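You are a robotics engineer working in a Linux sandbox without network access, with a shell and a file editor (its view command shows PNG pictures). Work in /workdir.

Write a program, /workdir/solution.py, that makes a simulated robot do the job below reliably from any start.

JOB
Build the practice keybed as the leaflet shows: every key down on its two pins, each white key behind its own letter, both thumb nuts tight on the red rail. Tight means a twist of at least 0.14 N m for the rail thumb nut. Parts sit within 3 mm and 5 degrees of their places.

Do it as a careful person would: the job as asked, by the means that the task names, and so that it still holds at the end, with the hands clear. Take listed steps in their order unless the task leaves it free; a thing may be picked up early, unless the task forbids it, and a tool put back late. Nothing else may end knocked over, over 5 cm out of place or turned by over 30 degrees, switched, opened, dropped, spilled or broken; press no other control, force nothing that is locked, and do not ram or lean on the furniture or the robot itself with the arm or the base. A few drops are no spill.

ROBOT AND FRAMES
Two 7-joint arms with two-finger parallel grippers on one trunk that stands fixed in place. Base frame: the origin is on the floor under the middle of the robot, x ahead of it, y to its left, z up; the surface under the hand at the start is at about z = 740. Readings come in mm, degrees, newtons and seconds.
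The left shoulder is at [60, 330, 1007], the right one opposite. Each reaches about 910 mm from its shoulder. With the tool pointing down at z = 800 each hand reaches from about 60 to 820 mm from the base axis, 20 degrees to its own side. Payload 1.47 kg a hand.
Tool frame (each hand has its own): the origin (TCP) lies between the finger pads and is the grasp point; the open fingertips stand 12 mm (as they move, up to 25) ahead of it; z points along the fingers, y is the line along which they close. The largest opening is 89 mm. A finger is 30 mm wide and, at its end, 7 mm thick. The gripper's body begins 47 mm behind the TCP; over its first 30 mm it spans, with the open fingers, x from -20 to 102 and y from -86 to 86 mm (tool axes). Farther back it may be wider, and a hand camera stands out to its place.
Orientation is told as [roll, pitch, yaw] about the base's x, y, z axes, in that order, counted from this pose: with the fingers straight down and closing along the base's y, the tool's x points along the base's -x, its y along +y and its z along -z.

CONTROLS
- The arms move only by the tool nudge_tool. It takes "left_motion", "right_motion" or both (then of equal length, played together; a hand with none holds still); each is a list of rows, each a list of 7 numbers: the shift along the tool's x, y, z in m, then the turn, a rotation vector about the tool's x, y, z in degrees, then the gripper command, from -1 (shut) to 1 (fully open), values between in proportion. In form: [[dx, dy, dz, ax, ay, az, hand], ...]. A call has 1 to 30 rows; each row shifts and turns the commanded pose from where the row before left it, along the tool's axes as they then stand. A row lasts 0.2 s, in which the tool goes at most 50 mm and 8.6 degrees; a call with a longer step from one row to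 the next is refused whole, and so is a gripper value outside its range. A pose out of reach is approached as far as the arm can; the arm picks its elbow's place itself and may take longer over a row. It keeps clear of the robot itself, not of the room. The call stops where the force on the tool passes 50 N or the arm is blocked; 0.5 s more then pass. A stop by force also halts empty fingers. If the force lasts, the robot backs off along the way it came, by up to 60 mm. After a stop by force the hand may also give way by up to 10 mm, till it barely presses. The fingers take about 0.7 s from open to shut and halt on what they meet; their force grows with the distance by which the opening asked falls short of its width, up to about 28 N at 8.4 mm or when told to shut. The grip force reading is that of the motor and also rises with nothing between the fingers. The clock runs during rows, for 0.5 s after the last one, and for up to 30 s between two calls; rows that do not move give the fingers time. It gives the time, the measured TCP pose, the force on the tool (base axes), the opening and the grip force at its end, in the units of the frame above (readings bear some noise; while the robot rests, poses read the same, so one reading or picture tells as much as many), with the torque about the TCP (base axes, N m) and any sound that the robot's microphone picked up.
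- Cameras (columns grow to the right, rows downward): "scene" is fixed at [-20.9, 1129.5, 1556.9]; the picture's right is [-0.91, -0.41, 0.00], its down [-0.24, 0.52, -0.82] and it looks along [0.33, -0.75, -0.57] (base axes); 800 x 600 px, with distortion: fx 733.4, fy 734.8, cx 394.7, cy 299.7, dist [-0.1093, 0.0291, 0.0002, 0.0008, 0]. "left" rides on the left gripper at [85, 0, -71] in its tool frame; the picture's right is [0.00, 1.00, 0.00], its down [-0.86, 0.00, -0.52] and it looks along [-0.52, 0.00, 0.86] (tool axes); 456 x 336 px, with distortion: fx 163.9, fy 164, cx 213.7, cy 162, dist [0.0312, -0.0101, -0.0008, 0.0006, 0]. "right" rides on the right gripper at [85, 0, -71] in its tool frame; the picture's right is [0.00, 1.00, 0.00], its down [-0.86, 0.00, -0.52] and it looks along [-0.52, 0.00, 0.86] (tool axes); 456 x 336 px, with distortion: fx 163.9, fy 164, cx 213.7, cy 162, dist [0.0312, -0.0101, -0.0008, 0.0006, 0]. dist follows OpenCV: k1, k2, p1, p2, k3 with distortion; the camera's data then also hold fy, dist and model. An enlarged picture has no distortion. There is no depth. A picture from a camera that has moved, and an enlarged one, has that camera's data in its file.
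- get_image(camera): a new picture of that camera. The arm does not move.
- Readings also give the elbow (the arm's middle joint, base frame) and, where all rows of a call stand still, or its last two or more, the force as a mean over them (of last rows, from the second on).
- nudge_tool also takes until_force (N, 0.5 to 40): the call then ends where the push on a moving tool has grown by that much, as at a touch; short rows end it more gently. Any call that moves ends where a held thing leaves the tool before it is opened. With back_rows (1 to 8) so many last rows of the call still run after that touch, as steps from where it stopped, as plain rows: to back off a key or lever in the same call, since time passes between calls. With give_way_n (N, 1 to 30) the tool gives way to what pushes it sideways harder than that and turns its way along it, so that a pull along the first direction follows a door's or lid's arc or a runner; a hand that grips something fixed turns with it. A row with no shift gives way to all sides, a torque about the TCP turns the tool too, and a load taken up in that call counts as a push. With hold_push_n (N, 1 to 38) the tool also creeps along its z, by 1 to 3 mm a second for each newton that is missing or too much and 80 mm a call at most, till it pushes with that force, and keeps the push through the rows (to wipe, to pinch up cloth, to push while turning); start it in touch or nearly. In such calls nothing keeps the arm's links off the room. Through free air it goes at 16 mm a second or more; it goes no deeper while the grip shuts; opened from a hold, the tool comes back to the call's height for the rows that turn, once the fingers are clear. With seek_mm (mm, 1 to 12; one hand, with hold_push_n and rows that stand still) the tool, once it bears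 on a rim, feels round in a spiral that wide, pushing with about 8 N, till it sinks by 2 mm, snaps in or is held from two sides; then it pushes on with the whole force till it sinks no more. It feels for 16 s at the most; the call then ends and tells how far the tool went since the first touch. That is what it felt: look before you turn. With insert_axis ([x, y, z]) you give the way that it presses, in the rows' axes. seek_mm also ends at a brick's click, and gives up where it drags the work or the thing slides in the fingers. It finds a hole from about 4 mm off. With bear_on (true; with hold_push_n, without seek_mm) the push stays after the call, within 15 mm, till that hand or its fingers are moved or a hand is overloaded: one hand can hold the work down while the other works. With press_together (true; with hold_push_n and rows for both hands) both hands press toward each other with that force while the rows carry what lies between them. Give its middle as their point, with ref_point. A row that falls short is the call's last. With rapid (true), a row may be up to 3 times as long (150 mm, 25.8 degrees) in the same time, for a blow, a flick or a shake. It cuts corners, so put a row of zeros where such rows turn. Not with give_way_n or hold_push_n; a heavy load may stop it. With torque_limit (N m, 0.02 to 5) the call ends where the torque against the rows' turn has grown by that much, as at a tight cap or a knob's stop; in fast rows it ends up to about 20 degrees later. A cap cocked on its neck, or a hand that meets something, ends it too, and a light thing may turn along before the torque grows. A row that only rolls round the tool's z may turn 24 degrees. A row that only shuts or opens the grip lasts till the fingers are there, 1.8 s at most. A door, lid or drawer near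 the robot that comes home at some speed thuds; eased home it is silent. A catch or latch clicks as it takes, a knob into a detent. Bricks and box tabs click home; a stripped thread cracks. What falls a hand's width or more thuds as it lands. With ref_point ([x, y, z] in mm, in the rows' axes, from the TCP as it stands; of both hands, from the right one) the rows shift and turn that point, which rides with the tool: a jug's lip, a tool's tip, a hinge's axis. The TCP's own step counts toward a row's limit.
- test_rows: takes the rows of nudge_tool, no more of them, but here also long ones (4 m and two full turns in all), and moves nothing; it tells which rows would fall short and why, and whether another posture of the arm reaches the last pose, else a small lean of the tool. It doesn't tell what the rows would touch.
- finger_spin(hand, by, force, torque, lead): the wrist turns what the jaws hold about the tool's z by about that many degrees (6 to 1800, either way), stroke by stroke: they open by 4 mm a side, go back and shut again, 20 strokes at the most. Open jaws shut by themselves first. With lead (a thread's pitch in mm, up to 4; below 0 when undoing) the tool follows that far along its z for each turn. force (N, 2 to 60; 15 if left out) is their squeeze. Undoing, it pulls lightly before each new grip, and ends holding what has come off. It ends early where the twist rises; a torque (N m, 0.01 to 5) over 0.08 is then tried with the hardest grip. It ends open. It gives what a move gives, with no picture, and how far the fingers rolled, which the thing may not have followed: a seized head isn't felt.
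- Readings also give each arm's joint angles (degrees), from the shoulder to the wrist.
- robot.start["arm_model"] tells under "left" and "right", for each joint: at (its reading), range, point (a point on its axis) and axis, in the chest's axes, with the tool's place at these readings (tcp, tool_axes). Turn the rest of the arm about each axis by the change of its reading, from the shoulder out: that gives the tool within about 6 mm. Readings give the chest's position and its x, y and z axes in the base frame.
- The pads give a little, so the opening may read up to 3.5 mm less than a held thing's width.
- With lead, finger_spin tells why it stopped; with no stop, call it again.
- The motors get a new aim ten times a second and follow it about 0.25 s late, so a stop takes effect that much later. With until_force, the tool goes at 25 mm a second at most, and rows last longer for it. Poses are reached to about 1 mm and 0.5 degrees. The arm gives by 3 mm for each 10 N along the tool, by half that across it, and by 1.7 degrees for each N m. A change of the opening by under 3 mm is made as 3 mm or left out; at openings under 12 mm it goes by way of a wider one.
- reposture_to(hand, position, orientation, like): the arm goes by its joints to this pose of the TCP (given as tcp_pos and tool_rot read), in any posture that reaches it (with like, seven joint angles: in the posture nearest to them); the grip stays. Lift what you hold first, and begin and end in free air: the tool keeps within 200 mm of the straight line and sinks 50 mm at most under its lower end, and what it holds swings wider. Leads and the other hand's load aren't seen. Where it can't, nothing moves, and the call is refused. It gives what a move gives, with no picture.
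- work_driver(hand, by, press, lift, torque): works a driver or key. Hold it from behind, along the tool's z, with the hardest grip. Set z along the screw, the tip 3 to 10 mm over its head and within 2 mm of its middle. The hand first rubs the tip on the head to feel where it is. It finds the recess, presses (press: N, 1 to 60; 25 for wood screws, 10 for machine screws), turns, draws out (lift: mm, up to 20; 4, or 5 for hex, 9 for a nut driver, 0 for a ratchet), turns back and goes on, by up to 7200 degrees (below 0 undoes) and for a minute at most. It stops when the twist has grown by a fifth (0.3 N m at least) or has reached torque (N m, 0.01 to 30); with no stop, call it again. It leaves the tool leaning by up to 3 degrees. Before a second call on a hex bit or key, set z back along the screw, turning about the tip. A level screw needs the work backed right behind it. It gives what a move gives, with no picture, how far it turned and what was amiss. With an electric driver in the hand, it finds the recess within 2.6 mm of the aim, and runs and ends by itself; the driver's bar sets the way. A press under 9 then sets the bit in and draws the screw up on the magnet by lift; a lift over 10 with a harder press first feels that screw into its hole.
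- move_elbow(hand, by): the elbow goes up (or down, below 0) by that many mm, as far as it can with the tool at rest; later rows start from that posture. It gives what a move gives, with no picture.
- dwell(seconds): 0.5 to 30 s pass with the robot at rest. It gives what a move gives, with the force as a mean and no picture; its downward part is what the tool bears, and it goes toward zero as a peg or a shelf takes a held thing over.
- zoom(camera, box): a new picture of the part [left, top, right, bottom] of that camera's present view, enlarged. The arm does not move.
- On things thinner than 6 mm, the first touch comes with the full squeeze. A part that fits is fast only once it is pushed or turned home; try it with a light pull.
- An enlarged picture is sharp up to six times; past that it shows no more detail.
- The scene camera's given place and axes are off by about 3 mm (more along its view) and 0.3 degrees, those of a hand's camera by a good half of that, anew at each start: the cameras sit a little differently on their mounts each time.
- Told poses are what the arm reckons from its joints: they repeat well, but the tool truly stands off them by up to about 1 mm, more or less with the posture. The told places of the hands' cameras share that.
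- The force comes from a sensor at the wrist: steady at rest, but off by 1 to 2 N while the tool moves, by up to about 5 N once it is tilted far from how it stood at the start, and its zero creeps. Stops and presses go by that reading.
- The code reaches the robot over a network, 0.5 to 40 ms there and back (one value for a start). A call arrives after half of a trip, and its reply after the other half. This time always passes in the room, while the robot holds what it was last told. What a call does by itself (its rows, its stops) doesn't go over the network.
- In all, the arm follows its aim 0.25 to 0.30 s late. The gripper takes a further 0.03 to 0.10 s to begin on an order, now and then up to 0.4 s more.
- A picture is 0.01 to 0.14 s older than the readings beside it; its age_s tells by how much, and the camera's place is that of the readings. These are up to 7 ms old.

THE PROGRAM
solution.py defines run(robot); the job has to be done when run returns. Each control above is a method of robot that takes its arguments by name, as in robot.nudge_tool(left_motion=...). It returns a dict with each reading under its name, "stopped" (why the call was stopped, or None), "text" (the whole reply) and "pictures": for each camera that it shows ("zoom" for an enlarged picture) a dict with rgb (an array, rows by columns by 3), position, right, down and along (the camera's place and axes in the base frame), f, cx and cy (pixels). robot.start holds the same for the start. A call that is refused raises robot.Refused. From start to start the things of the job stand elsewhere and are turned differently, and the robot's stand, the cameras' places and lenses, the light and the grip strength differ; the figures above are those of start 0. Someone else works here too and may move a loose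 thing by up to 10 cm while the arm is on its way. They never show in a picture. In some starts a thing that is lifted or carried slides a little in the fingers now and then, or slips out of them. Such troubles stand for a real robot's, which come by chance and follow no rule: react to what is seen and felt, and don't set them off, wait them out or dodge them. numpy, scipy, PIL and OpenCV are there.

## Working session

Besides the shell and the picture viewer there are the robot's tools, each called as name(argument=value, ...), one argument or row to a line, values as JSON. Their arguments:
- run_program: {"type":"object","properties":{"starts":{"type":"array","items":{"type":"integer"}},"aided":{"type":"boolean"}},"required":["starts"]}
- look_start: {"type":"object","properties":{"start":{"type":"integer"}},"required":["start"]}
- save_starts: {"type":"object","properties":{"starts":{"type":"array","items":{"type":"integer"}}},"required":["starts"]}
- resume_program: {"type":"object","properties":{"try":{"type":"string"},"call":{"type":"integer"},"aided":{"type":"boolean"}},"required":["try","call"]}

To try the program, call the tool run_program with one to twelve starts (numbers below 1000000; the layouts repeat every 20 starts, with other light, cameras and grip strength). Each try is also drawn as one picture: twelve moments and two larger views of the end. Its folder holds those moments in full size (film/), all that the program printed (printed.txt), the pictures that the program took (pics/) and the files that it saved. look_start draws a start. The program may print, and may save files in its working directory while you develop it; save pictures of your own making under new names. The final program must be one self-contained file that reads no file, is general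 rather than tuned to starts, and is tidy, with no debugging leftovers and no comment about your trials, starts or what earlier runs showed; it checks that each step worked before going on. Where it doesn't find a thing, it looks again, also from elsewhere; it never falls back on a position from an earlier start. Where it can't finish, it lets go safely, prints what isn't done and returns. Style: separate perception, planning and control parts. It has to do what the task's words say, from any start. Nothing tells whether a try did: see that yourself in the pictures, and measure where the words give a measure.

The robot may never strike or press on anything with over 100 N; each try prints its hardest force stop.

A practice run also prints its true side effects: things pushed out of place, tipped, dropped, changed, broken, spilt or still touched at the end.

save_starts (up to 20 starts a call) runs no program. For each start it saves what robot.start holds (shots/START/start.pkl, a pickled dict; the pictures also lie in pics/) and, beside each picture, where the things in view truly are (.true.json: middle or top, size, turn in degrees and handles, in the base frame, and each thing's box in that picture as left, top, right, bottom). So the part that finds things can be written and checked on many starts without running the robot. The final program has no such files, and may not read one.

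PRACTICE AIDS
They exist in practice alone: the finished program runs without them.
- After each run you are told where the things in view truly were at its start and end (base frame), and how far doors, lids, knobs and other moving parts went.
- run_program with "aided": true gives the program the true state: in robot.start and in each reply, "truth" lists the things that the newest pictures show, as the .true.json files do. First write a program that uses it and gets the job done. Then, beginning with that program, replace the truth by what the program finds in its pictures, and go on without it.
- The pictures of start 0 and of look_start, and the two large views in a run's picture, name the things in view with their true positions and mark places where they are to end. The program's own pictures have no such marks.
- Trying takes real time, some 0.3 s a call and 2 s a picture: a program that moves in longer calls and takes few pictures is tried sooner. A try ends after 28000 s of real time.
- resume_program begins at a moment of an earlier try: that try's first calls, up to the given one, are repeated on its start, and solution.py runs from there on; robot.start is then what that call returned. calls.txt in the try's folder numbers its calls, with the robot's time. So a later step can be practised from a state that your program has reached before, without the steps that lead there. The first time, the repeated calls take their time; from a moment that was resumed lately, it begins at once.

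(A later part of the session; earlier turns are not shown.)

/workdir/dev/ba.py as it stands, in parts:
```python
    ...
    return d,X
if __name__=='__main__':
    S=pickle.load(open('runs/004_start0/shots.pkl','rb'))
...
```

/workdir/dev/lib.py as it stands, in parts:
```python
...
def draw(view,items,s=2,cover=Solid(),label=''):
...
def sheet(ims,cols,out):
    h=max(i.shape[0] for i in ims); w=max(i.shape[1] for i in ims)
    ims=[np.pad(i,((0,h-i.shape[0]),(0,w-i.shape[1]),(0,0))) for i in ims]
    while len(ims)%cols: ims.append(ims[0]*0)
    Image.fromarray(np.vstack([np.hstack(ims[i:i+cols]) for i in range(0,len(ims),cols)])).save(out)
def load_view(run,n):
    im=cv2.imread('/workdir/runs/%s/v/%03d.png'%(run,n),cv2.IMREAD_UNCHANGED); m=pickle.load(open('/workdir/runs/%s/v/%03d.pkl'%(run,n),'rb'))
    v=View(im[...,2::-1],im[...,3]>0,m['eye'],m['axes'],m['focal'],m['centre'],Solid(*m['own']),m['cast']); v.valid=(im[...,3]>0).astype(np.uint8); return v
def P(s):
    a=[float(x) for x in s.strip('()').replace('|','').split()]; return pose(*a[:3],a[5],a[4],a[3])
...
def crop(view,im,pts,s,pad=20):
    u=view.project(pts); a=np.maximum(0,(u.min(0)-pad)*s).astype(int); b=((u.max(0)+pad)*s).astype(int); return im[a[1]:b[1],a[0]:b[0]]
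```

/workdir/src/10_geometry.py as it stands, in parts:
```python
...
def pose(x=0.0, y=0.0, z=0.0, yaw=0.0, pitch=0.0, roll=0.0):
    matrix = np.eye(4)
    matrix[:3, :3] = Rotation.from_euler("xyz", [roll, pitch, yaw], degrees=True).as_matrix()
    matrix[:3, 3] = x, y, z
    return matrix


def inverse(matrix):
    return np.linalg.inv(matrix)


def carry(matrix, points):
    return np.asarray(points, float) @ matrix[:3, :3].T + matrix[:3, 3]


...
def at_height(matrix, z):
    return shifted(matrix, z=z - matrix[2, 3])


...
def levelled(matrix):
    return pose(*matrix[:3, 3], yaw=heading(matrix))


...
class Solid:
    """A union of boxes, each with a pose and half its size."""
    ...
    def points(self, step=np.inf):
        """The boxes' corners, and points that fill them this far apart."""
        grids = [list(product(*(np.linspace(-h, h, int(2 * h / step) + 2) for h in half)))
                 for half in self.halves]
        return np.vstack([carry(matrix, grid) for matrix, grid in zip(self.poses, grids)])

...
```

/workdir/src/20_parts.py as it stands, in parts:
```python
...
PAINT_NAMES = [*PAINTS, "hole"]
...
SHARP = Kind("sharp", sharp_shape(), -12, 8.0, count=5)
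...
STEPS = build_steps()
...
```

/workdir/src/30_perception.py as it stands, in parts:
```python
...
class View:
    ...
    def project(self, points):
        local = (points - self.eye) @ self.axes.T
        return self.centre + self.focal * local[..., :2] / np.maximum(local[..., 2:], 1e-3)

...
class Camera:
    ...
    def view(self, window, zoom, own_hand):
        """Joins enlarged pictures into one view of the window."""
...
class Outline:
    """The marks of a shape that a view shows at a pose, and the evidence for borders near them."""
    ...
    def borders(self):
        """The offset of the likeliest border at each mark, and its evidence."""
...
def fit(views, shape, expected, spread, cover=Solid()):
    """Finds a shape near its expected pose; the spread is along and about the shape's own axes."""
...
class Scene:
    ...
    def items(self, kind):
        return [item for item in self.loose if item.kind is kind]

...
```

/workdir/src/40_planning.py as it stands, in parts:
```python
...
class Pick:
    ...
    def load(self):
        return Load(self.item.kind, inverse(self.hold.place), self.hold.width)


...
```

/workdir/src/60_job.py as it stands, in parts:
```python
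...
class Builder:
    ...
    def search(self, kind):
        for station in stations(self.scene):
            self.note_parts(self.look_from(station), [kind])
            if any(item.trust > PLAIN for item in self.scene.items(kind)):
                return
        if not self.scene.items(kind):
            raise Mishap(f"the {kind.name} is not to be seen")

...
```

View /tmp/a.png

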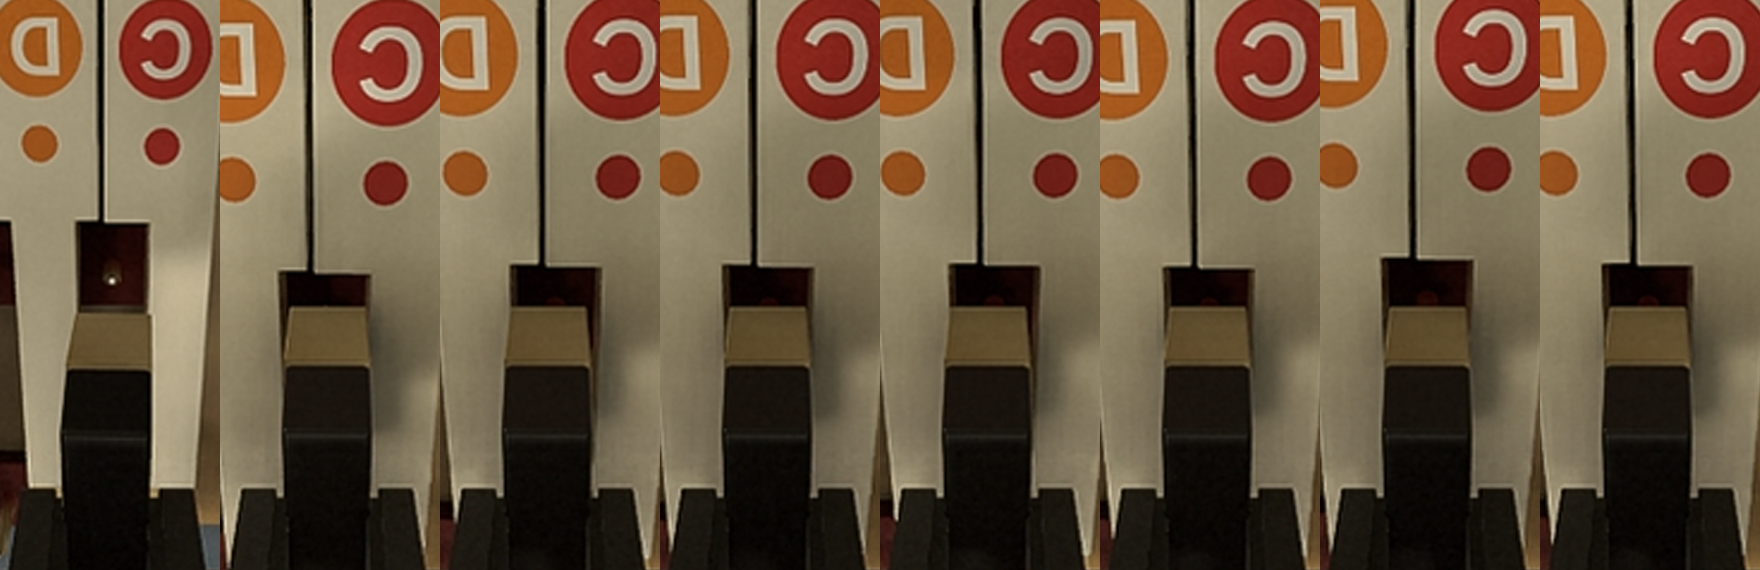

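```bash
cd /workdir; python3 - <<'E'
import pickle
for r in ('004','005'):
    SH=pickle.load(open(f'runs/{r}_start0/shots.pkl','rb')); print(r,[(i,t,round(p['f'])) for i,(t,p) in enumerate(SH)])
E
cat > /tmp/g1.py <<'E'
exec(open('/workdir/dev/lib.py').read())
ims=[]
for n,p in((44,'582.9 364.1 751.1 | 0.3 0.3 -0.5'),(53,'549.0 150.0 834.5 | -0.1 1.1 0.2'),(58,'549.2 122.2 803.9 | -0.2 0.4 0.4'),(82,'549.7 55.2 833.0 | -0.1 0.7 0.3'),(84,'550.3 54.5 775.4 0 0 0.6')):
    v=load_view('010_start21',n); pl=P(p); v.rgb=255*(v.rgb/255)**.6
    im=draw(v,[],s=7)
    ims.append((crop(v,im,carry(pl,SHARP.points[SHARP.points[:,0]<-35]),7,6),crop(v,im,carry(pl,SHARP.points[(SHARP.points[:,0]>14)&(SHARP.points[:,2]>17)]),7,6)))
sheet([a for a,b in ims]+[b for a,b in ims],5,'/tmp/a.png')
E
python3 /tmp/g1.py
```

```text
004 [(0, 'lowc305_full0', 164), (1, 'lowc305_all0', 365), (2, 'lowc305_front0', 829), (3, 'lowc305_rear0', 820), (4, 'lowc305_full1', 164), (5, 'lowc305_all1', 428), (6, 'lowc305_front1', 823), (7, 'lowc305_rear1', 819), (8, 'd-267_full0', 164), (9, 'd-267_all0', 365), (10, 'd-267_front0', 829), (11, 'd-267_rear0', 820), (12, 'd-267_full1', 164), (13, 'd-267_all1', 424), (14, 'd-267_front1', 811), (15, 'd-267_rear1', 819), (16, 'e-99_full0', 164), (17, 'e-99_all0', 364), (18, 'e-99_front0', 829), (19, 'e-99_rear0', 820), (20, 'e-99_full1', 164), (21, 'e-99_all1', 428), (22, 'e-99_front1', 823), (23, 'e-99_rear1', 819), (24, 'f-155_full0', 164), (25, 'f-155_all0', 365), (26, 'f-155_front0', 829), (27, 'f-155_rear0', 820), (28, 'f-155_full1', 164), (29, 'f-155_all1', 424), (30, 'f-155_front1', 819), (31, 'f-155_rear1', 819), (32, 'g249_full0', 164), (33, 'g249_all0', 363), (34, 'g249_front0', 820), (35, 'g249_rear0', 814), (36, 'g249_full1', 164), (37, 'g249_all1', 424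), (38, 'g249_front1', 823), (39, 'g249_rear1', 819), (40, 'a305_full0', 164), (41, 'a305_all0', 363), (42, 'a305_front0', 829), (43, 'a305_rear0', 808), (44, 'a305_full1', 164), (45, 'a305_all1', 424), (46, 'a305_front1', 823), (47, 'a305_rear1', 819), (48, 'b417_full0', 164), (49, 'b417_all0', 363), (50, 'b417_front0', 829), (51, 'b417_rear0', 814), (52, 'b417_full1', 164), (53, 'b417_all1', 428), (54, 'b417_front1', 811), (55, 'b417_rear1', 819), (56, 'highc-211_full0', 164), (57, 'highc-211_all0', 364), (58, 'highc-211_front0', 829), (59, 'highc-211_rear0', 808), (60, 'highc-211_full1', 164), (61, 'highc-211_all1', 428), (62, 'highc-211_front1', 823), (63, 'highc-211_rear1', 819), (64, 'sharp361_full0', 164), (65, 'sharp361_all0', 363), (66, 'sharp361_front0', 829), (67, 'sharp361_rear0', 814), (68, 'sharp361_full1', 164), (69, 'sharp361_all1', 428), (70, 'sharp361_front1', 811), (71, 'sharp361_rear1', 819), (72, 'sharp-155_full0', 164), (73, 'sharp-155_all0', 364), (74, 'sharp-155_front0', 829), (75, 'sharp-155_rear0', 808), (76, 'sharp-155_full1', 164), (77, 'sharp-155_all1', 424), (78, 'sharp-155_front1', 823), (79, 'sharp-155_rear1', 819), (80, 'cheekblock452_full0', 164), (81, 'cheekblock452_all0', 364), (82, 'cheekblock452_front0', 829), (83, 'cheekblock452_rear0', 808), (84, 'cheekblock452_full1', 164), (85, 'cheekblock452_all1', 428), (86, 'cheekblock452_front1', 811), (87, 'cheekblock452_rear1', 807), (88, 'cheekblock-309_full0', 164), (89, 'cheekblock-309_all0', 365), (90, 'cheekblock-309_front0', 829), (91, 'cheekblock-309_rear0', 820), (92, 'cheekblock-309_full1', 164), (93, 'cheekblock-309_all1', 428), (94, 'cheekblock-309_front1', 823), (95, 'cheekblock-309_rear1', 819), (96, 'nuts_full0', 164), (97, 'nuts_all0', 364), (98, 'nuts_front0', 829), (99, 'nuts_rear0',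 808), (100, 'nuts_full1', 164), (101, 'nuts_all1', 424), (102, 'nuts_front1', 819), (103, 'nuts_rear1', 819), (104, 'frame_full0', 164), (105, 'frame0', 572), (106, 'frame0', 572), (107, 'frame0', 572), (108, 'frame0', 580), (109, 'frame0', 579), (110, 'frame0', 581), (111, 'frame_full1', 164), (112, 'frame1', 572), (113, 'frame1', 572), (114, 'frame1', 576), (115, 'frame1', 579), (116, 'frame1', 580), (117, 'frame1', 580), (118, 'frame_full2', 164), (119, 'frame2', 576), (120, 'frame2', 572), (121, 'frame2', 572), (122, 'frame2', 572), (123, 'frame2', 580), (124, 'frame2', 578), (125, 'frame_full3', 164), (126, 'frame3', 575), (127, 'frame3', 575), (128, 'frame3', 576), (129, 'frame3', 572), (130, 'frame3', 572), (131, 'frame3', 576), (132, 'rail3', 496), (133, 'rail3', 499), (134, 'rail3', 495), (135, 'frame_full4', 164), (136, 'frame4', 576), (137, 'frame4', 575), (138, 'frame4', 575), (139, 'frame4', 576), (140, 'frame4', 572), (141, 'frame4', 572), (142, 'rail4', 489), (143, 'rail4', 499), (144, 'rail4', 496)]
005 [(0, 'side_open', 2894), (1, 'side_13', 2894), (2, 'front_1', 2887), (3, 'own_1', 164), (4, 'front_0.5', 2887), (5, 'own_0.5', 164), (6, 'front_0', 2887), (7, 'own_0', 164), (8, 'front_-0.4', 2887), (9, 'own_-0.4', 164), (10, 'front_-0.7', 2887), (11, 'own_-0.7', 164), (12, 'front_-1', 2887), (13, 'own_-1', 164), (14, 'held0', 164), (15, 'held1', 164), (16, 'heldz-60', 495), (17, 'heldz0', 491), (18, 'heldz50', 495), (19, 'under', 4342), (20, 'sheld1', 164), (21, 'sheldz-30', 491), (22, 'sheldz30', 495), (23, 'sunder', 4342), (24, 'sside', 4364)]
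```

View /tmp/a.png

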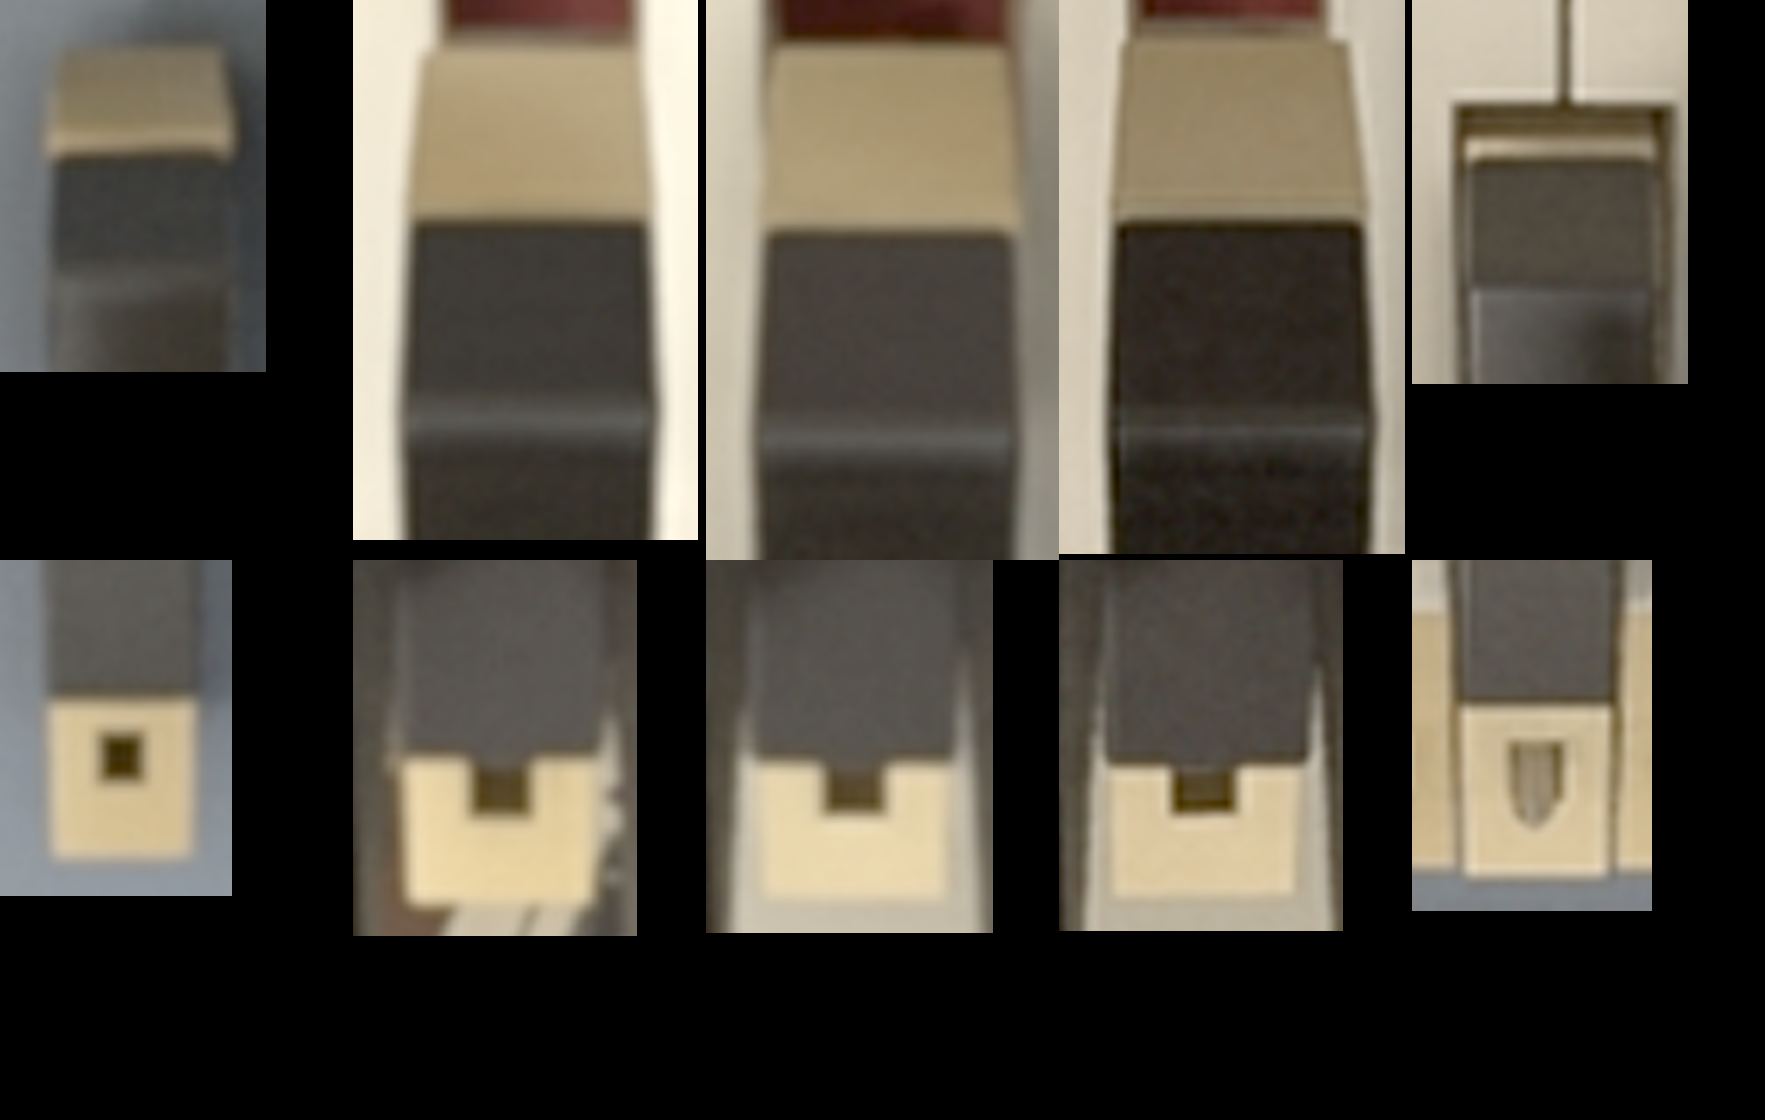

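```bash
cd /workdir; cat > dev/resid.py <<'E'
exec(open('/workdir/dev/lib.py').read())
import re
def samples(run):
    """(kind, what, view no, pose, step) from a log"""
    out=[]; step=None; fr=None; built=[]; first=False
    for l in open('/workdir/runs/%s/log.txt'%run):
        m=re.search(r'== (.*?)  \(',l)
        if m: step=[s for s in STEPS if s.name==m[1]][0]
        m=re.search(r'v(\d+) frame True (\(.*?\))',l)
        if m: fr=P(m[2])
        m=re.search(r'v(\d+) item True \S+ (\(.*?\))',l)
        if m: item=P(m[2]); out.append(dict(run=run,what='item',n=int(m[1]),place=item,step=step,frame=fr)); first=True
        m=re.search(r'probe left \S+ (\(.*?\))',l)
        if m:
            if first is True: tcp=P(m[1]); first=1
            else: first=False
        m=re.search(r'v(\d+) held \S+ (\(.*?\))',l)
        if m: out.append(dict(run=run,what='held',n=int(m[1]),place=P(m[2]),step=step,frame=fr,item=item,tcp=tcp,fresh=bool(first)))
        m=re.search(r'v(\d+) seated',l)
        if m: out.append(dict(run=run,what='seated',n=int(m[1]),place=fr@step.seat,step=step,frame=fr))
    return out
def hand_of(v): return v.own_hand.poses[-1]@pose(z=-215)
def marks_of(view,shape,place,cover=Solid()):
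    o=Outline(view,shape,place,cover,2); off,ev=o.borders()
    pix=view.project(o.points); mm=np.linalg.norm(o.points-view.eye,axis=1)/view.focal
    return o,off,ev,mm
E
python3 - <<'E'
p='/workdir/src/30_perception.py'; s=open(p).read()
print(s.count('self.paints, self.frontal = shape.paints[chosen][seen], frontal[chosen][seen]'))
E
cat > /tmp/g2.py <<'E'
exec(open('/workdir/dev/resid.py').read())
old=Outline._linearise
def lin(self,local,place,pixel,inward): self.local=local; self.points=carry(place,local); self.pixel=pixel; self.inward=inward; old(self,local,place,pixel,inward)
Outline._linearise=lin
from collections import defaultdict
def report(kind,SS):
  for what in('item','held'):
    R=defaultdict(list)
    for s in SS:
        if s['step'].kind is not kind or s['what']!=what: continue
        v=load_view(s['run'],s['n'])
        if what=='item':
            if abs(s['place'][2,3]-752)>2.5: continue
            pl=at_height(levelled(s['place']),752)
        else:
            if not s['fresh'] or abs(s['item'][2,3]-752)>2.5 or s['run']=='010_start0' and kind is SHARP: continue
            pl=hand_of(v)@inverse(s['tcp'])@at_height(levelled(s['item']),752)
        f=fit([v],kind.shape,pl,(1.5,1.5,.02,.02,.02,1))
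        o,off,ev,mm=marks_of(v,kind.shape,f.place)
        m=kind.shape.marks; idx=[np.argmin(np.linalg.norm(m[:,0]-p,axis=1)+(kind.shape.paints!=q)) for p,q in zip(o.local,o.paints)]
        E=defaultdict(list)
        for i,a,e,k in zip(idx,off,ev,mm):
            p,al,n,ac=m[i]; key=tuple('*' if abs(al[j])>.3 else round(p[j],1) for j in range(3))
            if PAINT_NAMES[kind.shape.paints[i]] in('red','orange','yellow','green','teal','blue','purple'): key=('disc',-56 if p[0]<-45 else -39,'near' if ac[0]>.7*np.linalg.norm(ac) else 'far' if ac[0]<-.7*np.linalg.norm(ac) else 'side')
            if e>.25: E[(PAINT_NAMES[kind.shape.paints[i]],*map(str,key))].append((a,k))
        for k,a in E.items(): R[k].append(np.median(a,axis=0))
    print(kind.name,what)
    for k,a in sorted(R.items()): a=np.array(a); print('  ',k,len(a),'inward px %.2f +- %.2f  (%.2f mm)'%(np.median(a[:,0]),a[:,0].std(),np.median(a[:,0]*a[:,1])))
SS=samples('010_start0')+samples('010_start21')
if __name__=='__main__': report(SHARP,SS); report(STEPS[4].kind,SS+samples('009_start0'))
E
python3 /tmp/g2.py
```

```text
1
sharp item
   ('black', '*', '-5.6', '*') 27 inward px 0.12 +- 0.22  (0.06 mm)
   ('black', '*', '-5.6', '28.7') 27 inward px -0.58 +- 0.25  (-0.29 mm)
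   ('black', '*', '-5.7', '*') 27 inward px 0.30 +- 0.18  (0.14 mm)
   ('black', '*', '5.6', '*') 27 inward px -0.89 +- 0.29  (-0.42 mm)
   ('black', '*', '5.6', '28.7') 27 inward px 0.11 +- 0.70  (0.06 mm)
   ('black', '*', '5.7', '*') 27 inward px -0.57 +- 0.21  (-0.27 mm)
   ('black', '-41.3', '*', '28.7') 16 inward px 0.00 +- 0.35  (0.00 mm)
   ('black', '-45.0', '*', '18.0') 26 inward px 0.21 +- 0.44  (0.11 mm)
   ('black', '18.2', '*', '28.7') 26 inward px 1.09 +- 0.44  (0.62 mm)
   ('hole', '*', '-2.3', '18.0') 27 inward px 0.45 +- 0.25  (0.29 mm)
   ('hole', '*', '2.3', '18.0') 27 inward px 0.17 +- 0.21  (0.11 mm)
   ('hole', '30.8', '*', '18.0') 27 inward px -0.48 +- 0.40  (-0.30 mm)
   ('hole', '37.4', '*', '18.0') 27 inward px 0.70 +- 0.50  (0.45 mm)
   ('wood', '*', '-6.1', '18.0') 27 inward px 0.19 +- 0.09  (0.12 mm)
   ('wood', '*', '6.1', '18.0') 27 inward px -0.07 +- 0.12  (-0.04 mm)
   ('wood', '-46.0', '*', '0.0') 27 inward px 0.38 +- 0.42  (0.21 mm)
   ('wood', '-46.0', '*', '18.0') 26 inward px 0.00 +- 0.62  (0.00 mm)
   ('wood', '-46.0', '-6.1', '*') 27 inward px 0.58 +- 0.29  (0.31 mm)
   ('wood', '-46.0', '6.1', '*') 27 inward px -0.17 +- 0.17  (-0.09 mm)
   ('wood', '46.0', '*', '18.0') 27 inward px 0.70 +- 0.41  (0.46 mm)
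sharp held
   ('black', '*', '-5.6', '*') 28 inward px -0.45 +- 0.61  (-0.14 mm)
   ('black', '*', '-5.6', '28.7') 32 inward px -0.58 +- 0.37  (-0.22 mm)
   ('black', '*', '-5.7', '*') 27 inward px -0.14 +- 0.47  (-0.05 mm)
   ('black', '*', '5.6', '*') 19 inward px -0.34 +- 0.37  (-0.11 mm)
   ('black', '*', '5.6', '28.7') 32 inward px -0.14 +- 0.29  (-0.05 mm)
   ('black', '*', '5.7', '*') 19 inward px -0.13 +- 0.25  (-0.04 mm)
   ('black', '-41.3', '*', '28.7') 28 inward px 0.00 +- 0.62  (0.00 mm)
   ('black', '-45.0', '*', '18.0') 24 inward px 0.59 +- 0.36  (0.19 mm)
   ('black', '18.2', '*', '28.7') 25 inward px 1.13 +- 0.32  (0.49 mm)
   ('hole', '*', '-2.3', '18.0') 32 inward px 0.77 +- 0.30  (0.38 mm)
   ('hole', '*', '2.3', '18.0') 32 inward px 0.41 +- 0.20  (0.20 mm)
   ('hole', '37.4', '*', '18.0') 17 inward px 1.40 +- 0.54  (0.69 mm)
   ('wood', '*', '-6.1', '18.0') 32 inward px 0.24 +- 0.23  (0.12 mm)
   ('wood', '*', '6.1', '18.0') 32 inward px 0.11 +- 0.24  (0.06 mm)
   ('wood', '-46.0', '*', '0.0') 31 inward px -0.05 +- 0.31  (-0.02 mm)
   ('wood', '-46.0', '*', '18.0') 3 inward px -0.33 +- 0.81  (-0.11 mm)
   ('wood', '-46.0', '-6.1', '*') 32 inward px 0.17 +- 0.64  (0.06 mm)
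   ('wood', '-46.0', '6.1', '*') 31 inward px 0.11 +- 0.54  (0.04 mm)
   ('wood', '46.0', '*', '18.0') 22 inward px 1.12 +- 0.49  (0.58 mm)
G key item
   ('hole', '*', '-0.6', '18.0') 2 inward px 0.43 +- 0.24  (0.26 mm)
   ('hole', '*', '4.0', '18.0') 2 inward px 0.45 +- 0.15  (0.27 mm)
   ('hole', '54.7', '*', '18.0') 2 inward px -1.38 +- 0.08  (-0.83 mm)
   ('hole', '61.3', '*', '18.0') 1 inward px 1.71 +- 0.00  (1.06 mm)
   ('ivory', '*', '-11.2', '18.0') 2 inward px -0.07 +- 0.13  (-0.03 mm)
   ('ivory', '*', '-4.4', '18.0') 2 inward px -0.12 +- 0.11  (-0.06 mm)
   ('ivory', '*', '11.2', '18.0') 2 inward px -0.04 +- 0.06  (-0.02 mm)
   ('ivory', '*', '7.8', '18.0') 2 inward px -0.01 +- 0.10  (-0.00 mm)
   ('ivory', '-24.0', '*', '18.0') 2 inward px 0.34 +- 0.33  (0.16 mm)
   ('ivory', '-70.0', '*', '18.0') 2 inward px 0.13 +- 0.36  (0.06 mm)
   ('ivory', '42.0', '*', '18.0') 2 inward px 1.43 +- 0.04  (0.81 mm)
   ('teal', 'disc', '-39', 'far') 2 inward px 0.31 +- 0.05  (0.14 mm)
   ('teal', 'disc', '-39', 'near') 2 inward px 0.46 +- 0.45  (0.20 mm)
   ('teal', 'disc', '-39', 'side') 2 inward px 0.35 +- 0.12  (0.15 mm)
   ('teal', 'disc', '-56', 'far') 2 inward px 0.06 +- 0.15  (0.03 mm)
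   ('teal', 'disc', '-56', 'near') 2 inward px 0.69 +- 0.47  (0.29 mm)
   ('teal', 'disc', '-56', 'side') 2 inward px 0.29 +- 0.13  (0.12 mm)
   ('wood', '*', '-4.4', '18.0') 2 inward px 0.00 +- 0.09  (0.00 mm)
   ('wood', '*', '7.8', '18.0') 2 inward px -0.04 +- 0.04  (-0.02 mm)
   ('wood', '42.0', '*', '18.0') 2 inward px -1.43 +- 0.04  (-0.81 mm)
   ('wood', '70.0', '*', '18.0') 1 inward px 1.56 +- 0.00  (0.99 mm)
G key held
   ('hole', '*', '-0.6', '18.0') 5 inward px 0.58 +- 0.37  (0.28 mm)
   ('hole', '*', '4.0', '18.0') 5 inward px 0.56 +- 0.10  (0.26 mm)
   ('hole', '54.7', '*', '18.0') 3 inward px -1.31 +- 0.20  (-0.62 mm)
   ('hole', '61.3', '*', '18.0') 3 inward px 1.26 +- 0.21  (0.62 mm)
   ('ivory', '*', '-11.2', '18.0') 5 inward px 0.18 +- 0.07  (0.05 mm)
   ('ivory', '*', '-4.4', '18.0') 5 inward px 0.14 +- 0.07  (0.06 mm)
   ('ivory', '*', '11.2', '18.0') 5 inward px 0.26 +- 0.09  (0.07 mm)
   ('ivory', '*', '7.8', '18.0') 5 inward px 0.38 +- 0.12  (0.15 mm)
   ('ivory', '-24.0', '*', '18.0') 5 inward px 1.03 +- 0.13  (0.31 mm)
   ('ivory', '-70.0', '*', '18.0') 5 inward px -0.86 +- 1.19  (-0.23 mm)
   ('ivory', '42.0', '*', '18.0') 3 inward px 1.20 +- 0.20  (0.53 mm)
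   ('teal', 'disc', '-39', 'far') 5 inward px 0.16 +- 0.24  (0.05 mm)
   ('teal', 'disc', '-39', 'near') 5 inward px 0.30 +- 0.14  (0.08 mm)
   ('teal', 'disc', '-39', 'side') 5 inward px 0.18 +- 0.17  (0.05 mm)
   ('teal', 'disc', '-56', 'far') 5 inward px -0.12 +- 0.17  (-0.03 mm)
   ('teal', 'disc', '-56', 'near') 5 inward px 0.66 +- 0.23  (0.17 mm)
   ('teal', 'disc', '-56', 'side') 5 inward px 0.23 +- 0.13  (0.06 mm)
   ('wood', '*', '-4.4', '18.0') 5 inward px 0.35 +- 0.20  (0.16 mm)
   ('wood', '*', '7.8', '18.0') 5 inward px 0.06 +- 0.12  (0.03 mm)
   ('wood', '42.0', '*', '18.0') 3 inward px -1.20 +- 0.20  (-0.53 mm)
   ('wood', '70.0', '*', '18.0') 2 inward px 1.32 +- 0.04  (0.68 mm)
```

```bash
cd /workdir; python3 - <<'E'
import json
for t in json.load(open('shots/0/pics/000_scene.true.json')) if __import__('os').path.exists('shots/0/pics/000_scene.true.json') else []: print({k:v for k,v in t.items() if k!='box'})
E
ls shots/0 shots/0/pics
```

```text
shots/0:
pics
start.pkl

shots/0/pics:
000_left.json
000_left.png
000_left.true.json
000_right.json
000_right.png
000_right.true.json
000_scene.json
000_scene.png
000_scene.true.jsonTraceback (most recent call last):
  File "<stdin>", line 2, in <module>
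AttributeError: 'str' object has no attribute 'items'
```

```bash
cd /workdir; python3 - <<'E'
import json
d=json.load(open('shots/0/pics/000_scene.true.json')); print(d.keys())
for k,v in d.items():
    if isinstance(v,list):
        for t in v: print({k:v for k,v in t.items() if k!='box'}) if isinstance(t,dict) else None
E
```

```text
dict_keys(['time_s', 'things'])
{'name': 'key frame', 'centre': [413.0, 75.0, 788.0], 'size': [248.0, 168.0, 73.0], 'yaw': -90.0, 'tilt': 0, 'foot_top_z': [752.0, 825.0]}
{'name': 'low c piano key', 'centre': [310.0, 305.0, 761.0], 'size': [22.0, 140.0, 18.0], 'yaw': -94.0, 'tilt': 0, 'foot_top_z': [752.0, 770.0]}
{'name': 'd piano key', 'centre': [310.0, -267.0, 761.0], 'size': [22.0, 140.0, 18.0], 'yaw': -89.0, 'tilt': 0, 'foot_top_z': [752.0, 770.0]}
{'name': 'e piano key', 'centre': [310.0, -99.0, 761.0], 'size': [22.0, 140.0, 18.0], 'yaw': -93.0, 'tilt': 0, 'foot_top_z': [752.0, 770.0]}
{'name': 'f piano key', 'centre': [483.0, -155.0, 761.0], 'size': [22.0, 140.0, 18.0], 'yaw': -86.0, 'tilt': 0, 'foot_top_z': [752.0, 770.0]}
{'name': 'g piano key', 'centre': [310.0, 249.0, 761.0], 'size': [22.0, 140.0, 18.0], 'yaw': -90.0, 'tilt': 0, 'foot_top_z': [752.0, 770.0]}
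{'name': 'a piano key', 'centre': [483.0, 305.0, 761.0], 'size': [22.0, 140.0, 18.0], 'yaw': -94.0, 'tilt': 0, 'foot_top_z': [752.0, 770.0]}
{'name': 'b piano key', 'centre': [310.0, 417.0, 761.0], 'size': [22.0, 140.0, 18.0], 'yaw': -89.0, 'tilt': 0, 'foot_top_z': [752.0, 770.0]}
{'name': 'high c piano key', 'centre': [310.0, -211.0, 761.0], 'size': [22.0, 140.0, 18.0], 'yaw': -91.0, 'tilt': 0, 'foot_top_z': [752.0, 770.0]}
{'name': 'sharp piano key', 'centre': [483.0, 249.0, 766.0], 'size': [12.0, 92.0, 29.0], 'yaw': -89.0, 'tilt': 0, 'foot_top_z': [752.0, 781.0]}
{'name': 'sharp piano key', 'centre': [310.0, 361.0, 766.0], 'size': [12.0, 92.0, 29.0], 'yaw': -88.0, 'tilt': 0, 'foot_top_z': [752.0, 781.0]}
{'name': 'sharp piano key', 'centre': [483.0, 361.0, 766.0], 'size': [12.0, 92.0, 29.0], 'yaw': -91.0, 'tilt': 0, 'foot_top_z': [752.0, 781.0]}
{'name': 'sharp piano key', 'centre': [310.0, -155.0, 766.0], 'size': [12.0, 92.0, 29.0], 'yaw': -90.0, 'tilt': 0, 'foot_top_z': [752.0, 781.0]}
{'name': 'sharp piano key', 'centre': [483.0, -99.0, 766.0], 'size': [12.0, 92.0, 29.0], 'yaw': -89.0, 'tilt': 0, 'foot_top_z': [752.0, 781.0]}
{'name': 'cheek block', 'centre': [489.0, 452.0, 769.0], 'size': [26.0, 140.0, 34.0], 'yaw': 92.0, 'tilt': 0, 'foot_top_z': [752.0, 786.0]}
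{'name': 'cheek block', 'centre': [450.0, -309.0, 769.0], 'size': [26.0, 140.0, 34.0], 'yaw': -3.0, 'tilt': 10, 'foot_top_z': [740.0, 797.0]}
```

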